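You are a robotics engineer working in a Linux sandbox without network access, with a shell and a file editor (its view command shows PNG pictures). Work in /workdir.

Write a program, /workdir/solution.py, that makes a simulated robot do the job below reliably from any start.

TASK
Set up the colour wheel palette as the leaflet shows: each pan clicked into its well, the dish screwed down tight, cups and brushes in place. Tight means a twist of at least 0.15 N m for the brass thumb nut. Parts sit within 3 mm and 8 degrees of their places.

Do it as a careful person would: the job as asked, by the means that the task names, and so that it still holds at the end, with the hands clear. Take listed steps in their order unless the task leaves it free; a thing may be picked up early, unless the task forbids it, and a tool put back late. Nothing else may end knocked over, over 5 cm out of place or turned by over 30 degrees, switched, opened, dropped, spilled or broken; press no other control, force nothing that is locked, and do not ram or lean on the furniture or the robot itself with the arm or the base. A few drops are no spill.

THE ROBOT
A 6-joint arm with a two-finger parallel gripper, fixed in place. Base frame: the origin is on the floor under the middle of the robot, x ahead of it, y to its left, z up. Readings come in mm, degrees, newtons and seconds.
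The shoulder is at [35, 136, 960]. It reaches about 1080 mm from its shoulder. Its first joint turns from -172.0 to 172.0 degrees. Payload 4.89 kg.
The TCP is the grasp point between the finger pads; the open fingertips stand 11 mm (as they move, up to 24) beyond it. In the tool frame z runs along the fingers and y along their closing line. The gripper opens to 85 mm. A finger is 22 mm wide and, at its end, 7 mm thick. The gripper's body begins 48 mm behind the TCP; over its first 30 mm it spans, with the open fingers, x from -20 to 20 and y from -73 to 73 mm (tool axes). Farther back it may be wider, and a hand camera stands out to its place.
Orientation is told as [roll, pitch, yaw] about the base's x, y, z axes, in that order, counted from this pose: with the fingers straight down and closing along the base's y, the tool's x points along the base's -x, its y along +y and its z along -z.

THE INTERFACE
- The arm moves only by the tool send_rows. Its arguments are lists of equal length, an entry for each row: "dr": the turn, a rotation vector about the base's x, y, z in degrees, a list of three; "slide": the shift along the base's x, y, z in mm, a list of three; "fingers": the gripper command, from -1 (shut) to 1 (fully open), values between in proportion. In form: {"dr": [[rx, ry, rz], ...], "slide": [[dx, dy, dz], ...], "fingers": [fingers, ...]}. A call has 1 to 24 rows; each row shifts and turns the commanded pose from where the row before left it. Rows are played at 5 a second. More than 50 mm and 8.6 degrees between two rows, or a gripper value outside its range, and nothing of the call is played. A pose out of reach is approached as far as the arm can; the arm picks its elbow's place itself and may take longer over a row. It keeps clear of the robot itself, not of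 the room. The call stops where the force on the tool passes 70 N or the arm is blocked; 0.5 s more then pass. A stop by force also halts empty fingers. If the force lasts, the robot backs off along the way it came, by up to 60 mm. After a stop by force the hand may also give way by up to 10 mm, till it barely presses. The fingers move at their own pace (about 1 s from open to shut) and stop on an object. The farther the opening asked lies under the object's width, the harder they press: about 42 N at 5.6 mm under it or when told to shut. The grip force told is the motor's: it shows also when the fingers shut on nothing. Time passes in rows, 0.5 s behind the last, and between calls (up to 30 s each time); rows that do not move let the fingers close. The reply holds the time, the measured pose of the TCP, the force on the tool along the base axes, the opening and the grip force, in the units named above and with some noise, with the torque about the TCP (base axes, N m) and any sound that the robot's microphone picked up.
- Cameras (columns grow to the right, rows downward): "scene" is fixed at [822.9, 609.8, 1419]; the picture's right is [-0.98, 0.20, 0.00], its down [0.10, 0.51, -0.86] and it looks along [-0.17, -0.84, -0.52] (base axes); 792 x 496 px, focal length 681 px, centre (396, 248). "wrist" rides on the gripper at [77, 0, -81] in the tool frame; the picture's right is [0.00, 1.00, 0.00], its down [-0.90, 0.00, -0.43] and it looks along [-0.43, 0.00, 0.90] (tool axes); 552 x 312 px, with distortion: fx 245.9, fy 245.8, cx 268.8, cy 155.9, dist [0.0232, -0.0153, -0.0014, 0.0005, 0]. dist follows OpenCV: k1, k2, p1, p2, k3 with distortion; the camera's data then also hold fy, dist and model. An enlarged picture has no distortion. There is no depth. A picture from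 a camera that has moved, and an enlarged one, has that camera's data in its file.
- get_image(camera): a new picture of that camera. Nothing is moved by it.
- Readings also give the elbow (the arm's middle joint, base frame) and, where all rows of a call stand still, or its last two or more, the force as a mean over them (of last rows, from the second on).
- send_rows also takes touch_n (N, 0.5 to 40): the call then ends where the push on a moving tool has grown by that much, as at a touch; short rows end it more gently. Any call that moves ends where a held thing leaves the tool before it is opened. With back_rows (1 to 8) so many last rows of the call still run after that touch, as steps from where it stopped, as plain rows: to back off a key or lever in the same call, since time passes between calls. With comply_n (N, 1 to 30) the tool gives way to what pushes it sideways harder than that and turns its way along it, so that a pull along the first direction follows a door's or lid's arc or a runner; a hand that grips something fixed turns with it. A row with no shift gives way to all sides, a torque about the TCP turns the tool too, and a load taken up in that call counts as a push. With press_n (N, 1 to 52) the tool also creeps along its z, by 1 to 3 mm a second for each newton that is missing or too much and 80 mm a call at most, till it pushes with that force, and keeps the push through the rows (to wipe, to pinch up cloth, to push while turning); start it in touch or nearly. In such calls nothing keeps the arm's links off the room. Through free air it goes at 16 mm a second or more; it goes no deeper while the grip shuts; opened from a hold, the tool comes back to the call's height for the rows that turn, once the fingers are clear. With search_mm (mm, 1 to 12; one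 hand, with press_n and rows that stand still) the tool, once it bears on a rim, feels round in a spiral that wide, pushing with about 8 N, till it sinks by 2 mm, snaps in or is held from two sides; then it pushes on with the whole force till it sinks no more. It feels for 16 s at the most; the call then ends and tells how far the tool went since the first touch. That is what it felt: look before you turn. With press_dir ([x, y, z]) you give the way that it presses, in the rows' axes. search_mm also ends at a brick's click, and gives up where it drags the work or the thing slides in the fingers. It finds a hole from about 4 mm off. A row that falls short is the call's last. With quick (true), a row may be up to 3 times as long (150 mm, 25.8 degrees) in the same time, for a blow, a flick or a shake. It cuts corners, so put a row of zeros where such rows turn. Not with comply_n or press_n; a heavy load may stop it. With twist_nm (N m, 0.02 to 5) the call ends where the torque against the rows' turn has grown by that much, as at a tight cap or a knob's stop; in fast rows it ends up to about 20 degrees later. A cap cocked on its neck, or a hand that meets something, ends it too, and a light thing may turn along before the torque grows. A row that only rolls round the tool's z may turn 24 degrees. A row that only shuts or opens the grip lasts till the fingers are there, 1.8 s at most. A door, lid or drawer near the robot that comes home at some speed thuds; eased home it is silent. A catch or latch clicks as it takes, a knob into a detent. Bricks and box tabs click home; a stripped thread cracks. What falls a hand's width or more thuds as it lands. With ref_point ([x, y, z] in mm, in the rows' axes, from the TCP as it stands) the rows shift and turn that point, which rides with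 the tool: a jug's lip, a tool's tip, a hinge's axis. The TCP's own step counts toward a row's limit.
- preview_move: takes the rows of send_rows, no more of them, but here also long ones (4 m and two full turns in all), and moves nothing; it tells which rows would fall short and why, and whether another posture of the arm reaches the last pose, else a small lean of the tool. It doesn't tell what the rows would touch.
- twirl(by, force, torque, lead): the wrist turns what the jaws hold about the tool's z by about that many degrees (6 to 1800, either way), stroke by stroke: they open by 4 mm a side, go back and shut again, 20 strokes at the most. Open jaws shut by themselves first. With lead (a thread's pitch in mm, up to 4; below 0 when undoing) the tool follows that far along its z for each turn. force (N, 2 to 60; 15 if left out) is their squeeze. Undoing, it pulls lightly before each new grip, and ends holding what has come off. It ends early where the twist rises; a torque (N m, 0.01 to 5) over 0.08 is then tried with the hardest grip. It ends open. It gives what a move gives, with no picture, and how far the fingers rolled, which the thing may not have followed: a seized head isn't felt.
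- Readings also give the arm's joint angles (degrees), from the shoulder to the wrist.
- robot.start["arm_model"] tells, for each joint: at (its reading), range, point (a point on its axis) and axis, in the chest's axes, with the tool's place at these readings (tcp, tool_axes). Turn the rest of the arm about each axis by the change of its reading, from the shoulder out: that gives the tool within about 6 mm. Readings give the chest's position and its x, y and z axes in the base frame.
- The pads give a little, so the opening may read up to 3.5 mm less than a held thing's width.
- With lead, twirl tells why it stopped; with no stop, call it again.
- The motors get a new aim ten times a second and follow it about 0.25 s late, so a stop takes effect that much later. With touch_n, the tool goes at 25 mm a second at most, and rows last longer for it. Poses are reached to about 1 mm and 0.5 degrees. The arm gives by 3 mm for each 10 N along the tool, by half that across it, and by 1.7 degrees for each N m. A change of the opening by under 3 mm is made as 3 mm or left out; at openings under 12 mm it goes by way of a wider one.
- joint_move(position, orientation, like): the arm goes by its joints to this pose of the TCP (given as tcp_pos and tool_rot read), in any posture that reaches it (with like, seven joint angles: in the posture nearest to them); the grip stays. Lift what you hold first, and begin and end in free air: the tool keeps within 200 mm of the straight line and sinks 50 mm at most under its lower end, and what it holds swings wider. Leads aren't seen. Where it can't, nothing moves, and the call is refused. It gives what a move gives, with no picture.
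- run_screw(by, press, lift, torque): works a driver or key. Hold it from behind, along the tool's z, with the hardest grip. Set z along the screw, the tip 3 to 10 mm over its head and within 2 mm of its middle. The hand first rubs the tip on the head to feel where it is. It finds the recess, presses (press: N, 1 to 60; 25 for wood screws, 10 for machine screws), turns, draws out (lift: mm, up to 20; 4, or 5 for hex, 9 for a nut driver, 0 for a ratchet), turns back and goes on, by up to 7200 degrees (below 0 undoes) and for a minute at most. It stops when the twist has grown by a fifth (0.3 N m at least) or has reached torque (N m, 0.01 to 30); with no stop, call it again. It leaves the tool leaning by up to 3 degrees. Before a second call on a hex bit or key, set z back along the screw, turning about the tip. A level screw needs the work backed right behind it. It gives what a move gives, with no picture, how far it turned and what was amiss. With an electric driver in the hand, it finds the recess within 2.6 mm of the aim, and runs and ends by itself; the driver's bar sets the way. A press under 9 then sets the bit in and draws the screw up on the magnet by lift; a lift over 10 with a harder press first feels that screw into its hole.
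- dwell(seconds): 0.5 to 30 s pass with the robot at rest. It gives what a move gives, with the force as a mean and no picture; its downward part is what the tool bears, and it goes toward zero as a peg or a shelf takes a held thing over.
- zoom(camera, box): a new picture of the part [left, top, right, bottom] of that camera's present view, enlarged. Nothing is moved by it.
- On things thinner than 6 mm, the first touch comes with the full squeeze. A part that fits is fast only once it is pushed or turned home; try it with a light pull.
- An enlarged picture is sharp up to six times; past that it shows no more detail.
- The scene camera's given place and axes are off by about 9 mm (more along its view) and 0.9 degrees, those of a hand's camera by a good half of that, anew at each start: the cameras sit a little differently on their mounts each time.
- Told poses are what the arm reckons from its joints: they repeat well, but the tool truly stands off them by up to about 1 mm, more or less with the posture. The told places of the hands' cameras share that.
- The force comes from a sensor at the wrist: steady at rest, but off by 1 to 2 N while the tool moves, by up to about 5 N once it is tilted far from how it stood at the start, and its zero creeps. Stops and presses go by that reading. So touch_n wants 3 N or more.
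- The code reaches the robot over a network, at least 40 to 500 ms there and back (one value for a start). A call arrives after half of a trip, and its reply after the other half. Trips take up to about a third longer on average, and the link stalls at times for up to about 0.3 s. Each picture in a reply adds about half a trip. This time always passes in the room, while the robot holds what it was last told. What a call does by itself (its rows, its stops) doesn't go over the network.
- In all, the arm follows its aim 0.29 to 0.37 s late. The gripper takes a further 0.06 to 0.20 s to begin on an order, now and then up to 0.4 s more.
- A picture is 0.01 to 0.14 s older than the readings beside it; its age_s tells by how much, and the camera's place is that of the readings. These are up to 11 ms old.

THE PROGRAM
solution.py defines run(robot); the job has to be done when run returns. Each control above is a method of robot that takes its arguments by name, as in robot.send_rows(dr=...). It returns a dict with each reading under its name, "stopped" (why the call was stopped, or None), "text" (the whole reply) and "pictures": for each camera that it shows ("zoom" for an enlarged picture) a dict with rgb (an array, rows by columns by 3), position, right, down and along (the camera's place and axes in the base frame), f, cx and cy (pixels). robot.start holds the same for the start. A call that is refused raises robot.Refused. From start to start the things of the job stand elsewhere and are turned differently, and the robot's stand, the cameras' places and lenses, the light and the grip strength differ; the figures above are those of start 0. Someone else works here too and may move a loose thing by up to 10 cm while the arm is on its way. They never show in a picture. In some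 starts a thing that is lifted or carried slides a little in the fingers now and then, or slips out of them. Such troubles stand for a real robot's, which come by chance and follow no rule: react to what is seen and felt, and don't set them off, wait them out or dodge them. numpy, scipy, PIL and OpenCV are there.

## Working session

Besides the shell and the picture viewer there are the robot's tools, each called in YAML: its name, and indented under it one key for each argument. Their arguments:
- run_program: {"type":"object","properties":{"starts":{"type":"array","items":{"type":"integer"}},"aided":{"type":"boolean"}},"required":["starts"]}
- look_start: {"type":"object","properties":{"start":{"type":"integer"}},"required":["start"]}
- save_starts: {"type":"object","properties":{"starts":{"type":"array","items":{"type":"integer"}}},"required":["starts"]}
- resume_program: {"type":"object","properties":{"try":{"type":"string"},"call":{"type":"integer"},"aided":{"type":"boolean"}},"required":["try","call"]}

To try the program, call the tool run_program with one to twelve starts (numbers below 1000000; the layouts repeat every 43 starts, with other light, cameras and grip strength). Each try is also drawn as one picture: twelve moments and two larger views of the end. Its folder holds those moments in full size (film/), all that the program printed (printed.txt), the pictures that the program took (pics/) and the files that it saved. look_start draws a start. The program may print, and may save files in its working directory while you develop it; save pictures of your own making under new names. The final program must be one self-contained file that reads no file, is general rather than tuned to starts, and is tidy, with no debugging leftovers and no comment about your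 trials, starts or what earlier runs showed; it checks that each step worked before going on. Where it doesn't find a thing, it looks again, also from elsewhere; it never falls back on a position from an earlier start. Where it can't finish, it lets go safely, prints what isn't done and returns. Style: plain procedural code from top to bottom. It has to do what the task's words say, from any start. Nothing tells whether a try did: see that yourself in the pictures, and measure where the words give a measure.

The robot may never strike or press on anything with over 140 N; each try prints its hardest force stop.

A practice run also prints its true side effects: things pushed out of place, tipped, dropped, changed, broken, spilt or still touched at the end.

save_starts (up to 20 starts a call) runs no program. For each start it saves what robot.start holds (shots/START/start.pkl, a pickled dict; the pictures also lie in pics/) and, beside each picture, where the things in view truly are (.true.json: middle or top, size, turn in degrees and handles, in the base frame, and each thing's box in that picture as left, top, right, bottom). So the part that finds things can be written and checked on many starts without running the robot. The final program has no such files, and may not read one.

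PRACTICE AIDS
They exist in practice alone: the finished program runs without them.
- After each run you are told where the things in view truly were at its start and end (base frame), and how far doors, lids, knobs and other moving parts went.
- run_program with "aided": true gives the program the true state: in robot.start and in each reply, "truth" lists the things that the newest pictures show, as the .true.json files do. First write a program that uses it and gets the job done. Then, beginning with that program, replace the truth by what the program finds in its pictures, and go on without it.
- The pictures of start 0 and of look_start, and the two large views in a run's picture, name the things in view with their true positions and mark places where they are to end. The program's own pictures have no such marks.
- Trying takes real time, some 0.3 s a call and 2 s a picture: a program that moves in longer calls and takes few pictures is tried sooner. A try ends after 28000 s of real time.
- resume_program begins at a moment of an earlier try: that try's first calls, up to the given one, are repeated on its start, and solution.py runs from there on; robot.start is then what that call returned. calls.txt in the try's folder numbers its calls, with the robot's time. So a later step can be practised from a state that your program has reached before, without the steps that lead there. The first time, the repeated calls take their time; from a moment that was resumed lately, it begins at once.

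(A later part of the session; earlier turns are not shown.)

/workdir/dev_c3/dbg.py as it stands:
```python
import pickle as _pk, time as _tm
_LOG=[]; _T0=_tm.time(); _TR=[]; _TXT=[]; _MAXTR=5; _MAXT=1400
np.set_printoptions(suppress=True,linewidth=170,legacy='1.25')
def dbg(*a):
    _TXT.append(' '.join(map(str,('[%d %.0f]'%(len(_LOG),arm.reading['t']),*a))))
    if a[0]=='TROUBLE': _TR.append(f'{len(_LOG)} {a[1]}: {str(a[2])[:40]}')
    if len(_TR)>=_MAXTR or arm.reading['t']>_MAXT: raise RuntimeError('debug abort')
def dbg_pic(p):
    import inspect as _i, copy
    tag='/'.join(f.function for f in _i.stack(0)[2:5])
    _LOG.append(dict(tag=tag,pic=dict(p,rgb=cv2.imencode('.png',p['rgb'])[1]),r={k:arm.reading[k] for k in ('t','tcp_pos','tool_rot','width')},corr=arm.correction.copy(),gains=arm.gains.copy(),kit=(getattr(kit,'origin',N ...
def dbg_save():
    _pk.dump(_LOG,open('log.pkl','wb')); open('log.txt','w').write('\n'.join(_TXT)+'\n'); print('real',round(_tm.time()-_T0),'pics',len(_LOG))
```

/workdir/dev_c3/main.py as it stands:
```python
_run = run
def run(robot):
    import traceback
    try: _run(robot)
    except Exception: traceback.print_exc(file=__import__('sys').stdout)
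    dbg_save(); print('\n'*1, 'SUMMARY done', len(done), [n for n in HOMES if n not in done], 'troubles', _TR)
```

```bash
cd /workdir && cat dev/p3.py
```

```text
# -------------------------------------------------------- room for the hand

def hand_balls(opening):
    """Balls (x, y, z, radius) in the tool frame that fill the hand."""
    tip, half = fingertip(opening), opening / 2
    finger = [(x, half + y, tip, 0.) for x in (-11., -4., 4., 11.) for y in (0., 7.)]
    finger += [(x, half + 3.7, tip - back, 3.7) for x in (-7.3, 0., 7.3) for back in (3.7, 10., 17.)]
    finger += [(x, half + 8., tip - back, 7.) for x in (-6., 6.) for back in (26., 36.)]
    finger += [(0., half + 18., tip - 48., 13.5), (0., half + 22., tip - 62., 13.5),
               (0., 43. + opening / 8.5, -68., 20.), (0., 18., -68., 20.)]
    body = [(0., 0., z, 43.) for z in (-110., -150., -190.)] + [(0., 0., -WRIST_TO_TCP, 62.)]
    body += [(83., 0., -94., 26.), (58., 0., -112., 14.), (-55., 0., -95., 22.), (-55., 0., -122., 22.)]
    return np.r_[finger, np.array(finger) * [1., -1., 1., 1.], body]


def skin(thing):
    """Points on a thing's surface, as balls of no size."""
    shape = SHAPES[thing.kind]
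    rings = [(depth, shape.radius) for depth in np.linspace(-shape.above, shape.height, 2 + int(shape.height / 20.))]
    if thing.kind == 'nut':
        rings = [ring for part in shape.parts for ring in part]
    points = [thing.top - depth * thing.axis + radius * spokes_of(thing.axis, 16) for depth, radius in rings]
    return np.pad(np.concatenate(points), ((0, 0), (0, 1)))


def obstacles(without=None):
    """The stud, the known things and the tall ones that may still be there, as (top, axis, radius, height)."""
    found = [(from_kit([*STUD, STUD_Z]), UP, 4., STUD_Z - BLOCK_Z)]
    for name, thing in [*things.items(), *unsure.items()]:
        shape = SHAPES[thing.kind]
        if name != without:
            found.append((thing.top + shape.above * thing.axis, thing.axis, shape.radius, shape.height + shape.above))
    return found


def room(poses, balls, cylinders):
    """The least distance, over the poses, of balls that ride with the tool from each obstacle.

    The first three are the table, the board and the block."""
    points = np.array([place + balls[:, :3] @ axes.T for place, axes in poses])
    fixed, local, z = to_kit(points, station), to_kit(points), points[..., 2]
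    boxes = [(fixed, BOARD, BOARD_Z), (local, BLOCK, BLOCK_Z), (local, HOLDER, HOLDER_Z)]
    boxes += [(fixed, bar, RACK_Z) for bar in RACK]
    apart = [z - TABLE_Z] + [corner_distance(box_distance(p, box), z - top) for p, box, top in boxes]
    apart += [leaflet_distance(fixed), wall_distance(fixed)]
    for top, axis, radius, height in cylinders:
        above = (points - top) @ axis
        aside = np.linalg.norm(points - top - above[..., None] * axis, axis=-1)
        apart.append(corner_distance(aside - radius, np.maximum(above, -above - height)))
    return (np.array(apart) - balls[:, 3]).min((1, 2))


def crowding(apart):
    """A cost for the room that a pose leaves; endless where the hand would touch."""
    if apart.min() < .8:
        return np.inf
    return (np.maximum(2.5 - apart[:3], 0.) ** 2).sum() + .3 * (np.maximum(10. - apart[3:], 0.) ** 2).sum()


def cheapest(choices, extra_cost):
    """The choice (cost, ...) that costs least with its extra cost, or None if none will do."""
    best, least = None, np.inf
    for choice in sorted(choices, key=lambda c: c[0]):
        if choice[0] >= least:
            break
        total = choice[0] + extra_cost(*choice[1:])
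        if total < least:
            best, least = choice[1:], total
    return best


def effort(axes):
    """A cost for turning the hand from where it is to these axes."""
    return np.degrees(np.arccos(np.clip((np.sum(axes * hand_pose()[1]) - 1.) / 2, -1., 1.))) / 50.


def travel(place, axes, rest=0):
    """Go to a pose at a height that clears everything: up, across and down."""
    balls = hand_balls(arm.reading['width'])
    if arm.load is not None:
        balls = np.r_[balls, skin(arm.load)]
    now, cylinders, step = hand_pose(), obstacles(), 45. if arm.load is None else 30.
    route, most = None, -np.inf
    for lift in np.arange(0., 200., 14.):
        ends = []
        for point, turned in (now, (place, axes)):
            lowest = (balls[:, :3] @ turned[2] - balls[:, 3]).min()
            ends.append((np.r_[point[:2], max(point[2], CLEAR_Z + lift - lowest)], turned))
        across = path_between(*ends, 15.)
        postures = [posture(*pose) for pose in across]
        spare = min(room(across, balls, cylinders).min(), min(p.room for p in postures) + 20., 10.)
        spare -= max(max(p.stretch for p in postures) - ARM_REACH - 5., 0.)
        if spare > most + .5:
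            route, most = [now, *ends, (place, axes)], spare
        if spare >= 10.:
            break
    if most < 10.: dbg('travel room', round(most, 1))  #dbg
    if most < 0.:
        raise Trouble('there is no clear way')
    poses = [now]
    for start, end in zip(route, route[1:]):
        if np.linalg.norm(end[0] - start[0]) > .01 or not np.allclose(start[1], end[1]):
            poses += path_between(start, end, step)[1:]
    stopped = follow(poses, max(rest, len(poses) == 1))
    if arm.load is not None:
        check_hold()
    if stopped and np.linalg.norm(hand_pose()[0] - place) > 5.:
        raise Trouble(stopped)


# ----------------------------------------------------------------- looking

def off_sight(view, point, others):
    """How far other points lie from the line of sight to a point."""
    return np.linalg.norm(np.cross(others - view.place, unit(point - view.place)), axis=-1)


def note(view):
    """Enter what a picture shows into the list of things. Cups are alike, so a new one is only numbered."""
    seen = [pair for kind in SHAPES for pair in spot(view, kind)]
    pans = [thing for _, thing in seen if thing.kind == 'pan'] + [t for t in things.values() if t.kind == 'pan']
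    for name, thing in seen:
        mistakes = (pans if name == 'nut' else []) + ([load_pose()] if arm.load else [])
        if any(off_sight(view, thing.top, other.top) < 14. for other in mistakes):
            continue
        if name == 'cup':
            known = [cup for cup in things if things[cup].kind == 'cup' and gap(things[cup].top, thing.top) < 30.]
            name = known[0] if known else f'{next(numbers)} cup'
        sight, old = thing.top - view.place, things.get(name)
        if name in done or name == arm.load_name or name in BRUSHES and old and old.axis[2] > .9:
            continue
        thing.doubt = np.linalg.norm(sight) ** 3 / sight[2] ** 2 / view.f
        moved = old is not None and gap(old.top, thing.top) > 20.
        if moved and any(n == name and gap(old.top, t.top) < 20. for n, t in seen):
            continue
        if old is None or thing.doubt < old.doubt or (moved and unit(sight)[2] < -.7):
            if old is None or gap(old.top, thing.top) > 20.: dbg('note', name, to_kit(thing.top).round(), round(thing.support, 2), old and to_kit(old.top).round())  #dbg
            things[name] = thing


def toppled(view, kind):
    """Guesses at toppled pans or cups: patches of their outer colour that nothing known accounts for."""
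    shape, (place, axes), guesses = SHAPES[kind], hand_pose(), []
    hand = hand_balls(arm.reading['width'])
    for blob in whole_blobs(view, kind):
        flat = on_plane(view, cv2.convexHull(blob)[:, 0], UP * (BOARD_Z + shape.height * .7))
        middle = (flat.min(0) + flat.max(0)) / 2
        area = cv2.contourArea(flat[:, :2].astype(np.float32)) * unit(view.place - middle)[2]
        guess = thing_at(kind, middle - UP * shape.height / 2, -UP)
        on_hand = (off_sight(view, middle, place + hand[:, :3] @ axes.T) < hand[:, 3] + 4.)[hand[:, 2] > -70.].any()
        known = any(off_sight(view, middle, middle_of(t)) < SHAPES[t.kind].radius + 4. for t in things.values())
        if .3 < area / (2. * shape.radius * shape.height) < 2.4 and on_station(guess) and not (on_hand or known):
            guesses.append(guess)
    return guesses


def is_known(name):
    """Whether a thing has been seen. A cup that is wanted gets the place of a numbered one."""
    spare = [cup for cup in things if cup not in HOMES]
    if name in CUPS and name not in things and spare:
        things[name] = things.pop(min(spare, key=lambda cup: gap(things[cup].top, from_kit(HOMES[name]))))
    return name in things


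def tiles():
    """The wrist camera's view in four overlapping enlargements, and whole."""
    size = wrist_camera(*hand_pose()).size
    return [snap(pixel=size * [u, v], zoom=1.7) for v in (0., 1.) for u in (0., 1.)] + [snap()]


def look_from(x, y, z, heading=0., tilt=0., frame=kit):
    """Bring the wrist camera as near to a place of the kit's frame as the arm reaches."""
    axes, eye = hand_axes(frame.yaw + 90. + heading, tilt), from_kit([x, y, z], frame)
    outward = unit((eye - arm.shoulder) * [1., 1., 0.])
    for back in sorted(np.arange(-200., 300., 10.), key=abs):
        place = eye - back * outward - axes @ CAMERA_PLACE
        if reachable(place, axes) and room([(place, axes)], hand_balls(85.), obstacles()).min() > 20.:
            travel(place, axes, rest=2)
            return True
    return False


def find_block(calibrate=False):
    """Find where the block stands; on request look at it from all round to calibrate the wrist camera."""
    for x, y in ((0., -70.), (0., -160.), (120., -100.), (-120., -100.)):
        if not look_from(x, y, 1010., 0., -15.):
            continue
        whole = snap()
        if calibrate:
            balance_colours(whole)
        if not match_block(whole):
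            continue
        views = tiles()[:4]
        if calibrate:
            for eye in ((20., -80., 930., 0., 0.), (-110., -30., 950., -80., 0.), (-60., 60., 960., -130., -5.),
                        (60., 60., 960., 160., 0.), (110., -30., 950., 80., 0.)):
                views += tiles()[:4] if look_from(*eye) else []
        before = SimpleNamespace(**vars(kit))
        if fit_block(views, calibrate):
            for name in done:
                things[name] = at_home(name)
            return [corrected(view.told, arm.correction) for view in views]
    raise Trouble('the block is not to be found')


def at_home(name):
    thing = thing_at(kind_of(name), from_kit(HOMES[name]), UP)
    thing.doubt = 0.
    return thing


def search(names, near=None, ruled_out=None):
    """Look over the table till the named things are seen, first round a point if one is given.

    Given the places that are ruled out for it, a single pan or cup is sought as toppled, too."""
    eyes = [(280., 40., 0.), (290., -200., 0.), (0., 40., 0.), (-300., 70., 0.), (-280., -130., 0.),
            (-280., -330., 0.), (0., -310., 0.)]
    eyes += [(x, y, h) for h, y in ((170., 170.), (170., -120.)) for x in (-400., -150., 100., 350.)]
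    eyes += [(x, y, h) for y in (-280., -40., 150.) for x, h in ((-420., -60.), (-380., 90.), (400., -90.), (200., 70.))]
    if near is not None:
        local = to_kit(near, station)
        eyes = [(*(local - 70. * level(90. + h))[:2], h) for h in (0., 120., -120.)] + sorted(
            eyes, key=lambda eye: gap(eye[:2] + 80. * level(90. + eye[2])[:2], local))
    for x, y, heading in eyes:
        if all([is_known(name) for name in names]):
            return
        views = tiles() if look_from(x, y, 1000., heading, frame=station) else []
        for view in views:
            note(view)
        if ruled_out is not None and not is_known(names[0]):
            guesses = [guess for view in views for guess in toppled(view, kind_of(names[0]))
                       if all(gap(guess.top, place) > 25. for place in ruled_out)]
            dbg('toppled?', [to_kit(g.top).round() for g in guesses])  #dbg
            if guesses:
                things[names[0]] = min(guesses, key=lambda guess: gap(guess.top, kit.origin if near is None else near))


def view_of(thing, earlier=None, facing=None):
    """Go where the wrist camera sees a thing well, and from another side than an earlier view did."""
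    shape, middle = SHAPES[thing.kind], middle_of(thing)
    distance = 165. + 1.2 * max(shape.radius, shape.above)
    if facing is None:
        facing = unit(thing.axis + UP) if shows_ring(thing) else UP
    balls, cylinders, choices = hand_balls(arm.reading['width']), obstacles(), []
    for heading in np.arange(0., 360., 20.) + bearing(-hand_pose()[1][:, 0]):
        for tilt in range(-45, 50, 10):
            axes = hand_axes(heading, tilt + 5.)
            sight = axes @ [-.29, 0., .957]
            cost = effort(axes) + abs(angle_between(-sight, facing) - 17.) / 8.
            if thing.kind in BRUSHES:
                cost = effort(axes) + 12. * abs(sight @ thing.axis) + abs(tilt) / 15. + 4. * abs(axes[:, 1] @ thing.axis)
            if earlier is not None:
                apart = np.cross(sight - unit(middle - earlier.place), thing.axis if thing.kind in BRUSHES else sight)
                cost += 30. * max(.55 - np.linalg.norm(apart), 0.)
            for further in (0., 50.):
                choices.append((cost + further / 25., middle - (distance + further) * sight - axes @ CAMERA_PLACE, axes))

    def hindrance(place, axes):
        if not reachable(place, axes) or room([(place, axes)], balls, cylinders).min() < 20.:
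            return np.inf
        eye = place + axes @ CAMERA_PLACE
        line = np.linspace(middle + unit(eye - middle) * 12., eye, 30) + thing.axis * shape.height * .4 * shows_ring(thing)
        others = [c for c in cylinders if np.linalg.norm(c[0] - shape.above * thing.axis - thing.top) > 1.]
        return .3 * max(12. - room([(np.zeros(3), np.eye(3))], np.pad(line, ((0, 0), (0, 1))), others)[2:].min(), 0.)

    pose = cheapest(choices, hindrance)
    if pose is None:
        raise Trouble('it can\'t be seen from anywhere in reach')
    travel(*pose, rest=2)


def close_up(thing):
    shape = SHAPES[thing.kind]
    return snap(middle_of(thing), 2. * shape.radius + shape.height * .6 + 2. * shape.above + 22.)


def standing(view, thing):
    """The thing as it stands upright on the flat surface under it, if that is what a picture shows."""
    shape = SHAPES[thing.kind]
    upright = fit_thing([view], thing_at(thing.kind, thing.top, UP), np.eye(6)[:3])
    local, fixed = to_kit(upright.top), to_kit(upright.top, station)
    edges = box_distance(local, BLOCK), box_distance(fixed, BOARD)
    floor = BLOCK_Z if edges[0] < 0. else BOARD_Z if edges[1] < 0. else TABLE_Z
    if thing.kind != 'dish' and any(gap(local, HOMES[n]) < 4. for n in HOMES if kind_of(n) == thing.kind):
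        floor = WELL_Z
    dbg('  standing', round(thing.support, 2), round(upright.support, 2), 'dz', round(upright.top[2] - floor - shape.height, 1), 'tilt', round(angle_between(thing.axis, UP)))  #dbg
    if upright.support < max(.93 * thing.support, .6) or abs(upright.top[2] - floor - shape.height) > 3. or abs(edges[1]) < shape.radius:
        return None
    upright.top = on_plane(view, project(view, upright.top), UP * (floor + shape.height))
    return upright


def fit_from_two(views, thing):
    """The best fit of a thing to two pictures, whichever way it leans."""
    shape, axes = SHAPES[thing.kind], [thing.axis]
    rough, fine, pivot = patch_edges, silhouette_edges, shape.height / 2
    if shows_ring(thing):
        axes += [UP, turn(180. * unit(thing.top - views[0].place)) @ thing.axis]
        rough, fine, pivot = top_edges, top_edges, 0.
    elif shape.edge:
        axes += [UP] + [turn(tilt * level(heading)) @ UP for tilt in (45., 90.) for heading in range(0, 360, 40)]
        rough = silhouette_edges
    elif thing.kind == 'nut':
        axes += [UP, -UP] + [turn(75. * level(heading)) @ UP for heading in range(0, 360, 60)]
    starts = [thing_at(thing.kind, thing.top + pivot * (axis - thing.axis), axis) for axis in axes]
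    starts = [fit_thing(views, start, free_moves(start.axis), (8., 4.), rough) for start in starts]
    fits = [fit_thing(views, start, free_moves(start.axis), (2., 1.), fine) for start in starts]
    dbg('  two', [round(f.support, 2) for f in fits])  #dbg
    best = max(fits, key=lambda fit: fit.support)
    if best.axis[2] < .9:
        best.top[2] -= np.clip(room([(np.zeros(3), np.eye(3))], skin(best), [])[:2].min(), -4., 0.)
    return best


def across(view):
    """The shifts square to a camera's sight, as rows of (shift, turn)."""
    return np.pad(view.axes.T[:2], ((0, 0), (0, 3)))


def tell_ends(thing):
    """A toppled pan or cup with its top at the end that has the ring. None if it is upright after all."""
    if thing.axis @ (3. * UP + unit(arm.shoulder - thing.top)) < 0.:
        thing = turned_over(thing)
    view_of(thing, facing=unit(thing.axis + .8 * UP))
    view = close_up(thing)
    ring = fit_thing([view], thing, across(view), (3., 1.5, 1.))
    dbg('  ends', round(ring.support, 2), (ring.top - thing.top).round(1))  #dbg
    thing = thing if ring.support > .45 else turned_over(thing)
    return None if thing.axis[2] > .9 else thing


def measure(name):
    """Measure a thing from close by where it was last seen. None if it isn't there."""
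    kind = kind_of(name)
    view_of(things[name])
    expected = things[name]
    note(snap(zoom=1.3))
    thing = things[name]
    if gap(thing.top, expected.top) > 25.:
        view_of(thing)
    views = [close_up(thing)]
    if shows_ring(thing):
        seen = [t for n, t in spot(views[0], kind) if n in (name, 'cup') and gap(t.top, thing.top) < 30.]
        thing = seen[0] if seen else fit_thing(views, thing, free_moves(thing.axis), (6., 3., 1.5, 1.))
        if thing.support < .4 or (kind == 'pan' and paint_of(views[0], thing, .25) != name):
            return None
        upright = standing(views[0], thing)
        if upright:
            return upright
    elif kind != 'pan' and len(patch_edges(views[0], thing, 8.)) == 0:
        return None
    view_of(thing, views[0])
    found = fit_from_two(views + [close_up(thing)], thing)
    if SHAPES[kind].edge and not shows_ring(thing):
        return tell_ends(found) if found.support > .55 else None
    return found if found.support > (.5 if kind == 'nut' else .22 if kind in BRUSHES else .35) else None


def inspect(name):
    """Find a thing, from elsewhere if it isn't where it was, and measure how it lies."""
    last = things[name].top if name in things else None
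    ruled_out = [] if kind_of(name) in ('pan', 'cup') else None
    for attempt in range(8):
        search([name], last, ruled_out)
        if not is_known(name):
            break
        thing = measure(name)
        if thing:
            thing.doubt = 0.
            things[name] = thing
            unsure.pop(name, None)
            dbg('inspect', name, to_kit(thing.top).round(1), 'tilt', round(angle_between(thing.axis, UP)), 'sup', round(thing.support, 2))  #dbg
            return thing
        dbg('not there', name)  #dbg
        thing = things.pop(name)
        if thing.top[2] > CLEAR_Z:
            unsure[name] = thing
        if ruled_out is not None and attempt and not shows_ring(thing):
            ruled_out.append(thing.top)
    raise Trouble('it is not to be found')
```

```bash
cd /workdir && cat dev/p4.py | head -420
```

```text
# ------------------------------------------------------ taking and placing

def plan_grasp(name, tried):
    """The best tool pose for taking a thing, unlike those tried, and its lean from the thing's axis."""
    thing = things[name]
    shape, grasp = SHAPES[thing.kind], GRASPS[thing.kind]
    frame, tip = swing(UP, thing.axis), fingertip(grasp.width)
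    first = bearing(thing.axis if thing.axis[2] < .99 else -hand_pose()[1][:, 0])
    choices = []
    for heading in first + np.arange(0., 360., 15.):
        for lean in grasp.leans:
            axes = frame @ hand_axes(heading, lean)
            tilt = angle_between(axes[:, 2], -UP)
            if tilt > 52.:
                continue
            cost = effort(axes) + .08 * tilt + 25. * abs(axes[2, 1]) * (lean != 0)
            cost += .3 * abs(lean - (60 if thing.kind in BRUSHES else 0)) + 30. * (lean not in grasp.direct)
            cost += 8. * any(abs(axes[:, 1] @ earlier[:, 1]) > .85 for earlier in tried[-2:])
            for depth, x, y, back, extra in grasp.grips:
                choices.append((cost + extra, thing.top - depth * thing.axis - axes @ [x, y, tip - back], axes, lean))
    cylinders = obstacles(name)
    if name == 'dish':
        cylinders.append((thing.top - 11.5 * thing.axis, thing.axis, shape.radius, 1.))
    opened, shut = hand_balls(grasp.opening), hand_balls(grasp.width)

    def hindrance(place, axes, _):
        hover = place - 30. * axes[:, 2]
        poses = [(p, axes) for p in (place, (place + hover) / 2, hover, hover + 20. * UP, hover + 45. * UP)]
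        if not all(reachable(*pose) for pose in (poses[0], poses[-1], (place + 65. * UP, axes))):
            return np.inf
        apart = np.minimum(room(poses, opened, cylinders), room(poses[:1], shut, cylinders))
        if name == 'dish' and apart[-1] > .8:
            apart = apart[:-1]
        return crowding(apart)

    plan = cheapest(choices, hindrance)
    if plan is None:
        raise Hemmed('the hand has no way to it')
    return plan


def check_hold():
    """Make sure that the load is still between the fingers."""
    grasp = GRASPS[arm.load.kind]
    if not grasp.width - 3.2 < arm.reading['width'] < grasp.width + 3.5:
        dbg('LOST', arm.load_name, arm.reading['width'])  #dbg
        raise Trouble('it is not in the fingers')


def load_pose():
    """The load as it is in the room."""
    place, axes = hand_pose()
    return thing_at(arm.load.kind, place + axes @ arm.load.top, axes @ arm.load.axis)


def take_as_load(name):
    """Note how a thing sits between the shut fingers, which have centred it."""
    thing, (place, axes) = things.pop(name), hand_pose()
    top, axis = (thing.top - place) @ axes, thing.axis @ axes
    top[1] = np.sign(top[1]) * (SHAPES['dish'].radius - arm.reading['width'] / 2) if name == 'dish' else 0.
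    arm.load, arm.load_name = thing_at(thing.kind, top, unit(axis * [1., 0., 1.])), name


def unscrew():
    """Turn the held nut off the stud."""
    for _ in range(5):
        arm.reading = arm.robot.twirl(by=-720., force=30., lead=-PITCH)
        dbg('untwirl', arm.reading['stopped'], arm.reading['width'], arm.reading['tcp_pos'])  #dbg
        if arm.reading['width'] < GRASPS['nut'].width + 2.:
            return
    release()
    raise Trouble('it is stuck on the stud')


def grip(name, tried):
    """Shut the fingers on a thing, and tell the hand's lean from its axis."""
    thing = things[name]
    place, axes, lean = plan_grasp(name, tried)
    tried.append(axes)
    dbg('pick', name, 'lean', lean, 'tilt', round(angle_between(axes[:, 2], -UP)), 'at', to_kit(place).round(), 'stretch', round(posture(place, axes).stretch), 'roll', round(posture(place, axes).roll))  #dbg
    arm.opening = GRASPS[thing.kind].opening
    travel(place - 30. * axes[:, 2], axes, rest=1)
    view = close_up(thing)
    frontal = shows_ring(thing) and (name == 'dish' or unit(view.place - thing.top) @ thing.axis > .6)
    still = fit_thing([view], thing, across(view), (3., 1.5), top_edges if frontal else silhouette_edges)
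    dbg('  still', (still.top - thing.top).round(1), round(still.support, 2))  #dbg
    if still.support < .3 * thing.support or np.linalg.norm(still.top - thing.top) > (2. if lean == 0 else 3.5):
        raise Trouble('it has moved')
    if move(place, axes, 5., touch_n=6.) and np.linalg.norm(hand_pose()[0] - place) > 2.5:
        raise Trouble('the fingers met something')
    settle(place, axes, .9)
    set_opening(0.)
    take_as_load(name)
    check_hold()
    return lean


def pick(name, tried):
    """Lift a thing, and tell whether it is held so that it can go straight to its place."""
    on_stud = name == 'nut' and gap(things[name].top, from_kit(HOMES[name])) < 4.
    lean = grip(name, tried)
    if on_stud:
        unscrew()
    shift(25. * UP, 8.)
    check_hold()
    return lean in GRASPS[arm.load.kind].direct


def brush_slide(view, brush, closing):
    """How far a held brush has slid between the pads, by where its handle begins and ends in a picture."""
    shape, steps = SHAPES[brush.kind], np.arange(-14., 14.01, .125)
    hue = view.image @ np.float32(HUES[brush.kind])
    facing = unit(np.cross(np.cross(brush.axis, view.place - brush.top), brush.axis))
    ways, offsets = [closing], [0.]
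    for (depth, radius), outward in zip(shape.parts[0][::2], (brush.axis, -brush.axis)):
        end = brush.top - depth * brush.axis + radius * facing
        way = unit(np.cross(closing, end - view.place))
        way *= np.sign(way @ outward)
        points = end + steps[:, None] * way + np.linspace(-.3, .3, 5)[:, None, None] * shape.radius * closing
        profile = gaussian_filter1d(sample(hue, project(view, points)).mean(0), 4.)
        at, height = peaks(np.nan_to_num(-np.gradient(profile)[None, 12:]) * (profile[:-12] > 0.), steps[12:])
        dbg('    end', at.round(1), height.round(2))  #dbg
        if height[0] < .1:
            raise Trouble('it sits badly in the fingers')
        ways.append(way)
        offsets.append(at[0])
    return np.linalg.solve(ways, offsets)


def measure_load():
    """See whether the load has slid or tipped in the fingers, and note how it sits now."""
    check_hold()
    load, (place, axes) = load_pose(), hand_pose()
    view = close_up(load)
    if load.kind in BRUSHES:
        found = thing_at(load.kind, load.top + brush_slide(view, load, axes[:, 1]), load.axis)
    else:
        lever = load.top - place - axes[:, 2] * (fingertip(arm.reading['width']) - 5.)
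        hinges = {'dish': [np.cross(axes[:, 1], load.axis)], 'nut': axes.T[:2]}.get(load.kind, [])
        moves = np.array([np.eye(6)[2]] + [np.r_[np.radians(np.cross(hinge, lever)), hinge] for hinge in hinges])
        fits = [fit_thing([view], thing_at(load.kind, load.top - drop * UP, load.axis), moves, (2., 1.))
                for drop in (0., 3.5, 7., -3.5)]
        found = max(fits, key=lambda fit: fit.support)
        dbg('    fits', [(round((f.top - load.top)[2], 1), round(f.support, 2)) for f in fits])  #dbg
    tipped = angle_between(found.axis, load.axis)
    dbg('  slide', (found.top - load.top).round(1), round(tipped, 1), round(found.support, 2))  #dbg
    if load.kind not in BRUSHES and found.support < .25:
        raise Trouble('it sits badly in the fingers')
    if np.linalg.norm(found.top - load.top) > (3. if load.kind == 'dish' else 1.5) or tipped > 4.:
        arm.load = thing_at(load.kind, (found.top - place) @ axes, found.axis @ axes)
    if load.kind == 'nut' and tipped > 4.:
        raise Trouble('it has tipped in the fingers')


def pose_for(top, axes, axis=UP):
    """The tool pose, nearest to these axes, that has the load's top at a point and its axis as given."""
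    axes = swing(axes @ arm.load.axis, axis) @ axes
    return top - axes @ arm.load.top, axes


def plan_release(choices):
    """The best of the tool poses (cost, place, axes) at which the load could be let go."""
    balls, cylinders = hand_balls(GRASPS[arm.load.kind].release), obstacles()

    def hindrance(place, axes):
        poses = [(place + way, axes) for d in (0., 12., 25., 45.) for way in (d * UP, -d * axes[:, 2])]
        if not all(reachable(*pose) for pose in (poses[0], poses[-2], poses[-1])):
            return np.inf
        apart = room(poses, balls, cylinders)
        apart[:3] += 1.
        return crowding(apart)

    plan = cheapest(choices, hindrance)
    if plan is None:
        raise Trouble('the hand has no room to put it down')
    return plan


def poses_at(top, axis=UP):
    """The tool poses (cost, place, axes) that bring the load's top to a point and its axis to a direction."""
    axes = pose_for(top, hand_pose()[1], axis)[1]
    turned = [turn(axis * angle) @ axes for angle in range(0, 360, 10)]
    return [(effort(a) + 25. * abs(a[2, 1]) + 10. * a[2, 2], top - a @ arm.load.top, a) for a in turned]


def release():
    """Open the fingers and back away; the load is noted where it is."""
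    thing = load_pose()
    set_opening(GRASPS[thing.kind].release)
    things[arm.load_name] = thing
    arm.load = arm.load_name = None
    shift(-40. * hand_pose()[1][:, 2], 12.)


def free_spots(away_from):
    """Places (cost, point) on a flat surface where the load can rest and be taken from above."""
    radius, here, spots = SHAPES[arm.load.kind].radius, load_pose().top, []
    ball, cylinders = np.array([[0., 0., 5., radius]]), obstacles()
    for x in np.arange(-340., 350., 20.):
        for y in np.arange(-320., 130., 20.):
            inside = box_distance(np.array([x, y]), BOARD)
            floor = from_kit([x, y, BOARD_Z if inside < 0. else TABLE_Z], station)
            stretch = posture(floor + 90. * UP, hand_axes(bearing(floor - arm.shoulder))).stretch
            spare = room([(floor, np.eye(3))], ball, cylinders)[2:].min()
            if (abs(inside) > radius + 14. and 330. < stretch < ARM_REACH - 20. and spare > 12.
                    and (away_from is None or gap(floor, away_from) > 130.)):
                spots.append((gap(floor, here) / 30. + max(60. - spare, 0.) / 3 + max(stretch - 650., 0.) / 20., floor))
    return spots


def resting_place(away_from):
    """A tool pose for putting the load down: so that it ends upright if the hand can do that, or else lying."""
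    name, grasp = arm.load_name, GRASPS[arm.load.kind]
    if name in BRUSHES:
        notch = from_kit([NOTCHES[name], NOTCH_Y, NOTCH_Z + BRUSHES[name]], station)
        return plan_release(poses_at(notch, level(station.yaw + 90.)))
    points, hand, pitches = skin(arm.load)[:, :3], hand_balls(grasp.release), []
    for pitch in range(-50, 51, 5):
        axes = hand_axes(0., pitch)
        tilt, lowest = angle_between(axes @ arm.load.axis, UP), (points @ axes[2]).min()
        cost = tilt if tilt <= grasp.rights else 100. + abs(tilt - grasp.lying)
        pitches.append((cost + 100. * max(lowest + 2. - (hand[:, :3] @ axes[2] - hand[:, 3]).min(), 0.), pitch, lowest))
    _, pitch, lowest = min(pitches)
    middle, choices, spots = middle_of(arm.load), [], free_spots(away_from)
    for heading in range(0, 360, 15):
        axes = hand_axes(heading, pitch)
        cost = effort(axes) + 5. * (axes @ arm.load.axis) @ unit((load_pose().top - arm.shoulder) * [1., 1., 0.])
        offset = np.r_[axes[:2] @ middle, lowest]
        choices += [(cost + more, floor - offset, axes) for more, floor in spots]
    return plan_release(choices)


def set_aside(away_from=None):
    """Put the load down on a free spot, or a brush into its notch, to be taken anew."""
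    place, axes = resting_place(away_from)
    if arm.load.kind not in BRUSHES:
        travel(place + 65. * UP, axes, rest=2)
        note(snap())
        place, axes = resting_place(away_from)
    dbg('aside', arm.load_name, to_kit(place).round(), 'tilt', round(angle_between(axes[:, 2], -UP)))  #dbg
    travel(place + 14. * UP, axes, rest=1)
    shift(-24. * UP, 2., touch_n=4.)
    check_hold()
    release()


def lower(top, axes, sink, force):
    """Lower the load from just over its place till it bears; tell how far above its seat that is."""
    measure_load()
    start = pose_for(top + (sink + 2.5) * UP, axes)
    move(*start, 10.)
    settle(*start)
    arm.clicked = False
    shift(-(sink + 14.) * UP, 2., touch_n=force)
    check_hold()
    dbg('  lower', arm.load_name, (load_pose().top - top).round(1), arm.clicked, arm.reading['ft_force'])  #dbg
    return load_pose().top[2] - top[2]


def press(**options):
    """Push the load down where it is, and ease off."""
    send(np.zeros((3, 3)), np.zeros((3, 3)), press_dir=[0., 0., -1.], **options)
    dbg('  press', options, to_kit(load_pose().top).round(1), arm.clicked, arm.reading['ft_force'])  #dbg
    shift(np.clip(.3 * arm.reading['ft_force'][2] - .5, 0., 14.) * UP, 4., rest=1)
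    check_hold()


def click_in(top, axes, sink):
    """Press the held pan into its well till it clicks, feeling for the well if the pan stays on its edge."""
    if lower(top, axes, sink, 5.) < sink / 2 and not arm.clicked:
        press(press_n=24.)
    if not arm.clicked:
        press(press_n=24., search_mm=3.)
    if not arm.clicked:
        press(press_n=40.)
    if not arm.clicked and not shift(12. * UP, 1.5, touch_n=4.):
        raise Trouble('it doesn\'t click in')


def feel_in(top, axes, sink):
    """Set the load into its place. Where it lands on the edge, feel for the hole or try a little aside."""
    kind = arm.load.kind
    ahead = unit(np.cross(axes[:, 1], UP))
    for a, b in ((0, 0), (1, 0), (-1, 0), (0, 1), (0, -1), (2, 0), (-2, 0)):
        nudge = (a * ahead + b * np.cross(UP, ahead)) * (2.5 if kind in BRUSHES else 1.5)
        left = lower(top + nudge, axes, sink, 7. if kind in BRUSHES else 4.)
        if kind == 'nut' and left > sink / 2:
            press(press_n=8., search_mm=3.)
            left = load_pose().top[2] - top[2]
        if -10. < left < sink / 2:
            return
        shift((sink + 9. - left) * UP, 8., rest=1)
        if left < 0.:
            break
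    raise Trouble('it doesn\'t go in')


def bring_home(name):
    """Carry the load to its place and set it in."""
    kind, top = arm.load.kind, from_kit(HOMES[name])
    sink = {'pan': 6., 'cup': 6., 'dish': STUD_Z - BLOCK_Z, 'nut': 4.3}.get(kind, HOLDER_Z - BLOCK_Z)
    if kind == 'nut':
        top[2] = STUD_Z + SHAPES['nut'].height - sink
    axes = plan_release(poses_at(top))[1]
    travel(*pose_for(top + (sink + 14.) * UP, axes), rest=1)
    (click_in if kind == 'pan' else feel_in)(top, axes, sink)


def tighten():
    """Run the nut down the stud till the twist rises, and tell whether it did."""
    place, axes = hand_pose()
    for turns in range(2, 14, 2):
        arm.reading = arm.robot.twirl(by=720., force=20., torque=TIGHT, lead=PITCH)
        arm.opening = arm.reading['width']
        dbg('twirl', arm.reading['fingers rolled'], arm.reading['stopped'], arm.reading['tcp_pos'], arm.reading['wrist_torque'])  #dbg
        if 'torque asked for' in (arm.reading['stopped'] or ''):
            return True
        now = hand_pose()[1]
        move(place - min(turns * PITCH, 7.5) * UP, swing(now[:, 2], axes[:, 2]) @ now, 3., rest=1)
    return False


def let_go():
    """After trouble: put down what is still held, or open the empty fingers, and back away."""
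    if arm.load is not None:
        try:
            check_hold()
            set_aside()
        except Trouble:
            if arm.reading['width'] > GRASPS[arm.load.kind].width - 3.2:
                shift(-150. * UP, 5., touch_n=4.)
            release()
    elif hand_pose()[0][2] < CLEAR_Z + 30.:
        shift(-30. * hand_pose()[1][:, 2], 12.)


def misfit(name):
    """How far a thing's foot is from its place; endless if the thing isn't seated upright."""
    thing, height = things[name], SHAPES[kind_of(name)].height
    off = thing.top - height * thing.axis - from_kit(HOMES[name]) + height * UP
    seated = abs(off[2]) < (6. if name in BRUSHES else 2.5) and angle_between(thing.axis, UP) < 7.5
    return np.hypot(*off[:2]) if seated else np.inf


def clear_the_way(name):
    """Move the nearest loose thing that the hand can take away from a thing that is hemmed in."""
    here = things[name].top
    near = [n for n in things if n != name and n not in done and n not in BRUSHES and gap(things[n].top, here) < 110.]
    for other in sorted(near, key=lambda n: gap(things[n].top, here) - SHAPES[things[n].kind].radius):
        try:
            before, found = things[other], measure(other)
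            if not found:
                del things[other]
                return
            found.doubt, things[other] = 0., found
            if gap(found.top, before.top) < 15.:
                pick(other, [])
                set_aside(here)
            return
        except Trouble as trouble:
            dbg('TROUBLE', other, 'clearing', trouble)  #dbg
            let_go()


def straighten(name):
    """Set a brush upright that leans in its hole."""
    brush, home = things[name], from_kit(HOMES[name])
    brush.axis = unit(np.r_[(brush.top - home)[:2], SHAPES[name].height])
    grip(name, [])
    upright = pose_for(np.r_[home[:2], brush.top[2]], hand_pose()[1])
    move(*upright, 1., rest=1)
    settle(*upright, .4)
    dbg('  straight', (load_pose().top - home).round(1), arm.reading['ft_force'])  #dbg
    release()


def put_in_place(name):
    """Bring a thing to its place and see that it is there. Tell why that failed, if it did."""
    tried, fastened, why = [], name not in PAINTS and name != 'nut', 'it did not stay in its place'
    done.discard(name)
    for _ in range(9):
        try:
            thing = inspect(name)
            leans = name in BRUSHES and gap(thing.top, from_kit(HOMES[name])) > 2.6
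            if kit.touched and (misfit(name) > 2. or leans):
                find_block()
                leans = leans and gap(thing.top, from_kit(HOMES[name])) > 2.6
            kit.touched = False
            if leans and misfit(name) < 5.:
                why = 'it leans in its hole'
                straighten(name)
            elif fastened and misfit(name) < 2.8:
                if name in PAINTS:
                    kit.origin = kit.origin + .5 * (thing.top - from_kit(HOMES[name])) * [1., 1., 0.]
                done.add(name)
                dbg('DONE', name, round(misfit(name), 1))  #dbg
                return None
            elif pick(name, tried):
                kit.touched, fastened = True, False
                bring_home(name)
                fastened = tighten() if name == 'nut' else True
                release()
            else:
                set_aside()
                tried.clear()
        except Trouble as trouble:
            dbg('TROUBLE', name, trouble)  #dbg
            why = str(trouble)
            let_go()
            if name not in things:
                break
            if isinstance(trouble, Hemmed):
                clear_the_way(name)
    return why


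def run(robot):
    arm.robot, arm.reading = robot, robot.start
```

```bash
cd /workdir && cat dev/p4.py | tail -n +421; cat dev/dbg.py dev/main.py; cat tmp/x.py
```

```text
    arm.shoulder = np.array(robot.start['chest position']) + robot.start['arm_model']['point'][0]
    arm.offset, arm.correction, arm.gains = np.zeros(3), np.zeros(6), np.ones(3)
    arm.opening, arm.load, arm.load_name, arm.clicked = 85., None, None, False
    kit.touched = False
    things.clear()
    unsure.clear()
    done.clear()

    scene = camera_of(robot.start['pictures']['scene'])
    tint = np.clip(warmth(cv2.GaussianBlur(scene.image, (0, 0), 1.)), -.3, 1.3)
    _, kit.origin, kit.yaw = match_plan(scene, tint, 758., (0., 0.), 1500., 6., range(-180, 180, 3), station_plan)
    vars(station).update(vars(kit))
    place, axes = hand_pose()
    move(np.r_[place[:2], 920.], axes)
    views = find_block(calibrate=True)
    vars(station).update(vars(kit))
    for view in views:
        note(view)
    search(HOMES)

    for name in HOMES:
        if name == 'dish':
            find_block()
        why = put_in_place(name)
        if why:
            print(f'The {name} is not in place: {why}.')
    for name in (*CUPS, *BRUSHES):
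        why = put_in_place(name)
        if why:
            print(f'The {name} is not in place: {why}.')
    look_from(0., -200., 1040.)
import pickle as _pk, time as _tm
_LOG=[]; _T0=_tm.time(); _TR=[]; _TXT=[]; _MAXTR=9; _MAXT=1800
np.set_printoptions(suppress=True,linewidth=170,legacy='1.25')
def dbg(*a):
    _TXT.append(' '.join(map(str,('[%d %.0f]'%(len(_LOG),arm.reading['t']),*a))))
    if a[0]=='TROUBLE': _TR.append(f'{len(_LOG)} {a[1]}: {str(a[2])[:40]}')
    if len(_TR)>=_MAXTR or arm.reading['t']>_MAXT: raise RuntimeError('debug abort')
def dbg_pic(p):
    import inspect as _i, copy
    tag='/'.join(f.function for f in _i.stack(0)[2:5])
    _LOG.append(dict(tag=tag,pic=dict(p,rgb=cv2.imencode('.png',p['rgb'])[1]),r={k:arm.reading[k] for k in ('t','tcp_pos','tool_rot','width')},corr=arm.correction.copy(),gains=arm.gains.copy(),kit=(getattr(kit,'origin',None),getattr(kit,'yaw',None)),station=dict(vars(station)),things=copy.deepcopy(things),load=copy.deepcopy(arm.load),offset=arm.offset.copy(),shoulder=arm.shoulder))
def dbg_save():
    _pk.dump(_LOG,open('log.pkl','wb')); open('log.txt','w').write('\n'.join(_TXT)+'\n'); print('real',round(_tm.time()-_T0),'pics',len(_LOG))
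_run = run
def run(robot):
    import traceback
    try: _run(robot)
    except Exception as e: print('debug abort') if 'debug abort' in str(e) else traceback.print_exc(file=__import__('sys').stdout)
    dbg_save(); print('\n'*1, 'SUMMARY done', len(done), [n for n in HOMES if n not in done], 'troubles', _TR)

# staged test: topple things on purpose, then put them in place
_MAXTR=8; _MAXT=2000
_pp = put_in_place
def _flip(name, times):
    """lay it on its side (times=1) or stand it on its head (2)"""
    g=GRASPS[kind_of(name)]; keep=(g.leans,g.rights)
    inspect(name); g.leans=(-50,-40,40,50); g.rights=-1
    pick(name,[]); set_aside(); g.leans,g.rights=keep
    if times==2:
        inspect(name); things[name]=turned_over(things[name]); pick(name,[]); set_aside()
    t=things[name]; things[name]=thing_at(t.kind,middle_of(t)+[12,-9,50],UP); dbg('FLIPPED',name,times)
_PLAN={'yellow pan':1,'grey pan':2,'rear cup':1,'front cup':2}
def put_in_place(name):
    if name in _PLAN and name not in done:
        try: _flip(name,_PLAN.pop(name))
        except Trouble as t: dbg('TROUBLE',name,'flip '+str(t)); let_go()
        return _pp(name)
    if name=='red brush':
        r=_pp(name)
        if 'x' not in done:
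            for d in ([4,0,0],[0,-4,0]):
                inspect(name); grip(name,[]); shift(np.array(d,float),1.,rest=1); release(); r=_pp(name)
            done.add('x')
        return r
```

```bash
cd /workdir && cat dev/ed.py dev/off.py tmp/g.py tmp/lg.sh; ls runs | tail -5; sh tmp/lg.sh 017_start12 0 400 150 | tail -60
```

```text
def sub(f,a,b):
    f='/workdir/dev/'+f+'.py'; p=open(f).read(); assert p.count(a)>=1,(f,a); open(f,'w').write(p.replace(a,b))
def cut(f,a,b,new):
    f='/workdir/dev/'+f+'.py'; p=open(f).read(); i=p.index(a); j=p.index(b,i) if b else len(p); open(f,'w').write(p[:i]+new+p[j:])
import sys,pickle,glob
src=''.join(open(f).read() for f in sorted(glob.glob('/workdir/dev/p[0-9].py')))
exec(compile(src,'sol','exec'))
def dbg(*a): print(*a)
def dbg_pic(p): pass
np.set_printoptions(suppress=True,linewidth=170,precision=3)
def load(run):
    L=pickle.load(open(f'/workdir/runs/{run}/log.pkl','rb'))
    for l in L:
        if l['pic']['rgb'].ndim<3: l['pic']['rgb']=cv2.imdecode(l['pic']['rgb'],1)
    return L
def setup(l,start=0):
    arm.correction=l['corr'].copy(); kit.origin,kit.yaw=l['kit']; arm.shoulder=np.array([60,0,960.]); arm.offset=np.zeros(3); arm.reading=l['r']
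    arm.robot=SimpleNamespace(start=pickle.load(open('/workdir/shots/0/start.pkl','rb')))
def bgr(c,sc=1):
    i=np.clip(c.image if hasattr(c,'image') else c,0,255).astype(np.uint8)[:,:,::-1].copy()
    return cv2.resize(i,None,fx=sc,fy=sc,interpolation=cv2.INTER_CUBIC if sc>1 else cv2.INTER_AREA) if sc!=1 else i
def dots(i,px,col=(0,255,0),sc=1,r=1):
    for u,v in np.reshape(px,(-1,2)):
        if np.isfinite(u+v) and abs(u)+abs(v)<1e5: cv2.circle(i,(int(((u+.5)*sc-.5)*16),int(((v+.5)*sc-.5)*16)),int(r*16),col,-1,cv2.LINE_AA,4)
def text(i,s,p=(3,14),col=(0,255,255)): cv2.putText(i,str(s),(int(p[0]),int(p[1])),0,.45,col,1)
def mont(ims,cols,out='/workdir/tmp/a.png'):
    h=max(i.shape[0] for i in ims);w=max(i.shape[1] for i in ims)
    M=np.zeros(((len(ims)+cols-1)//cols*h,cols*w,3),np.uint8)
    for k,i in enumerate(ims): M[k//cols*h:k//cols*h+i.shape[0],k%cols*w:k%cols*w+i.shape[1]]=i
    cv2.imwrite(out,M)
def cam(l,corr=None):
    c=camera_of(l['pic']); c.image*=l.get('gains',getattr(arm,'gains',1)); return corrected(c,l['corr'] if corr is None else corr)
def truth(s):
    import json
    d=json.load(open(f'/workdir/shots/{s}/pics/000_scene.true.json')); return d if isinstance(d,list) else d['things']
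def overlay(i,v,t,sc=1,col=(0,255,0)):
    sh=SHAPES[t.kind]; sp=spokes_of(t.axis,36)
    rings=[(0,sh.edge)] if sh.edge else [r for p in sh.parts for r in p]
    for d,r in rings: dots(i,project(v,t.top-d*t.axis+sp*r),col,sc,.8)
exec(open('/workdir/dev/off.py').read())
L=load('015_start14'); l=L[171]; setup(l); vars(station).update(l['station']); arm.shoulder=l['shoulder']; things.update(l['things']); arm.load=None
t=things['nut']; print(to_kit(t.top),t.axis@turn(UP*kit.yaw), to_kit(t.top,station), leaflet_distance(to_kit(t.top-13.5*unit(UP-t.axis*t.axis[2]),station)))
frame=swing(UP,t.axis); cyl=obstacles('nut'); g=GRASPS['nut']; tip=fingertip(28)
res=[]
for heading in bearing(t.axis)+np.arange(0,360,15.):
  for lean in g.leans:
    axes=frame@hand_axes(heading,lean)
    if angle_between(axes[:,2],-UP)>52: continue
    for d,x,y,b in [(6,0,0,5),(7,5,0,4),(7,-5,0,4),(9,5,0,3),(9,-5,0,3)]:
        place=t.top-d*t.axis-axes@[x,y,tip-b]; hover=place-30*axes[:,2]
        poses=[(p,axes) for p in (place,(place+hover)/2,hover,hover+20*UP,hover+45*UP)]
        r=room(poses,hand_balls(42),cyl)
        res.append((round(r.min(),1),r.argmin(),round(heading-bearing(t.axis)),lean,(d,x,b),all(reachable(*p) for p in (poses[0],poses[-1],(place+65*UP,axes))),round(posture(place,axes).roll)))
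for r in sorted(res,reverse=True)[:24]: print(r)
# usage: lg.sh run from to  (picture index range), compact
sed 's/np.float64//g' runs/$1/log.txt | awk -v a=$2 -v b=$3 '{k=substr($1,2)+0; if(k>=a && k<=b) print}' | grep -v -E "settle|standing|match|force on the tool changed|  fits" | sed -E 's/ +/ /g' | cut -c1-${4:-130}
016_start19
016_start23
016_start25
016_start27
017_start12
[77 95] still [-0.2 -0.3 -0.5] 0.95
[78 104] aside yellow pan [-109. -191. 767.] tilt 45
[80 113] inspect yellow pan [ -98.9 -201.2 757. ] tilt 0 sup 1.0
[80 113] pick yellow pan lean 0 tilt 0 at [ -99. -201. 772.] stretch 489 roll -17
[81 115] still [-0.2 -0.1 -0.1] 0.98
[82 123] slide [ 0. 0. -0.4] 0.0 0.79
[82 129] lower yellow pan [ 0. -0.1 4.7] False [1.0, 0.1, -0.3]
[82 136] ['heard: snap']
[82 136] STOP stopped in row 3: it sank and bears again, or is held from two sides; [816.7, -276.3, 802.9]
[82 136] press {'press_n': 24.0, 'search_mm': 3.0} [-41. 76.9 788.3] True [-4.2, 2.7, 3.1]
[84 141] inspect yellow pan [-41.1 76.6 788. ] tilt 0 sup 1.0
[84 141] DONE yellow pan 1.0
[86 143] inspect grey pan [-179. 60.5 766. ] tilt 0 sup 1.0
[86 143] pick grey pan lean 40 tilt 40 at [-185. 50. 776.] stretch 692 roll 58
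[87 147] still [-0.1 -0. -0. ] 0.88
[88 159] aside grey pan [ -86. -194. 767.] tilt 50
[91 171] two [0.92, 0.31, 0.27, 0.17, 0.37, 0.35, 0.29, 0.18, 0.43, 0.4, 0.21, 0.36, 0.19, 0.92, 0.25, 0.18, 0.2, 0.21, 0.92, 0.21]
[92 175] ends 0.66 [-0.2 -0.2 -0.1]
[92 175] inspect grey pan [ -96.2 -184.7 755. ] tilt 90 sup 0.92
[92 175] pick grey pan lean 50 tilt 40 at [-114. -167. 769.] stretch 706 roll -11
[93 184] still [ 0.7 -0.2 -0.2] 0.9
[94 193] aside grey pan [ -89. -187. 767.] tilt 45
[94 201] FLIPPED grey pan 2
[96 203] not there grey pan
[101 206] toppled? [array([-102., -181., 752.]), array([-102., -181., 752.]), array([-381., 88., 752.]), array([-102., -181., 752.])]
[104 213] two [0.97, 0.97, 0.46, 0.97, 0.43, 0.35, 0.3, 0.48, 0.97, 0.97, 0.46, 0.38, 0.43, 0.37, 0.49, 0.34, 0.33, 0.48, 0.29, 0.29]
[105 218] ends 0.22 [ 2.8 -1.4 -0.1]
[105 218] inspect grey pan [-101.4 -179.8 738.1] tilt 179 sup 0.97
[105 218] TROUBLE grey pan the hand has no way to it
[107 222] pick orange pan lean 0 tilt 0 at [-193. -181. 772.] stretch 570 roll 95
[108 224] still [ 0.1 0.4 -0.2] 0.99
[109 232] aside orange pan [-179. -301. 771.] tilt 0
[112 244] two [0.95, 0.95, 0.45, 0.37, 0.35, 0.36, 0.37, 0.82, 0.49, 0.33, 0.46, 0.39, 0.32, 0.31, 0.33, 0.35, 0.33, 0.34, 0.37, 0.4]
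[113 248] ends 0.23 [ 2.4 -2. -0. ]
[113 248] inspect grey pan [-101.3 -179.9 738.4] tilt 180 sup 0.95
[113 248] TROUBLE grey pan the hand has no way to it
[116 254] two [0.98, 0.98, 0.41, 0.43, 0.37, 0.41, 0.41, 0.35, 0.47, 0.16, 0.38, 0.46, 0.42, 0.43, 0.51, 0.4, 0.41, 0.38, 0.37, 0.37]
[117 258] ends 0.29 [-0.1 0.1 -0. ]
[117 258] inspect grey pan [-101.3 -180. 738.3] tilt 180 sup 0.98
[117 258] TROUBLE grey pan the hand has no way to it
[120 262] two [0.97, 0.97, 0.4, 0.46, 0.32, 0.36, 0.37, 0.42, 0.46, 0.37, 0.49, 0.41, 0.3, 0.31, 0.25, 0.37, 0.3, 0.32, 0.37, 0.39]
[121 267] ends 0.24 [ 3.5 -1.3 0.1]
[121 267] inspect grey pan [-101.2 -179.8 738.6] tilt 180 sup 0.97
[121 267] TROUBLE grey pan the hand has no way to it
[124 273] two [0.95, 0.95, 0.39, 0.38, 0.33, 0.3, 0.38, 0.36, 0.41, 0.43, 0.46, 0.43, 0.36, 0.42, 0.51, 0.5, 0.35, 0.36, 0.44, 0.38]
[125 277] ends 0.22 [ 2.1 -1.6 0. ]
[125 277] inspect grey pan [-101.3 -180.1 738.2] tilt 180 sup 0.95
[125 277] TROUBLE grey pan the hand has no way to it
[128 281] two [0.97, 0.97, 0.48, 0.46, 0.38, 0.32, 0.35, 0.36, 0.46, 0.37, 0.5, 0.4, 0.32, 0.42, 0.3, 0.38, 0.4, 0.31, 0.38, 0.37]
[129 286] ends 0.2 [-2.5 1.4 -0. ]
[129 286] inspect grey pan [-101.4 -180. 738.1] tilt 179 sup 0.97
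[129 286] TROUBLE grey pan the hand has no way to it
[132 292] two [0.98, 0.99, 0.45, 0.4, 0.46, 0.42, 0.39, 0.36, 0.45, 0.4, 0.45, 0.44, 0.47, 0.31, 0.51, 0.39, 0.4, 0.36, 0.45, 0.38]
[133 296] ends 0.28 [-0.4 0.2 0. ]
[133 296] inspect grey pan [-101.2 -179.9 738.7] tilt 180 sup 0.99
[133 296] TROUBLE grey pan the hand has no way to it
[136 301] two [0.94, 0.95, 0.43, 0.33, 0.35, 0.33, 0.33, 0.37, 0.46, 0.32, 0.51, 0.4, 0.3, 0.39, 0.3, 0.37, 0.38, 0.37, 0.37, 0.39]
[137 306] ends 0.21 [ 3.2 -1. 0.1]
[137 306] inspect grey pan [-101.2 -180. 738.5] tilt 180 sup 0.95
[137 306] TROUBLE grey pan the hand has no way to it
```

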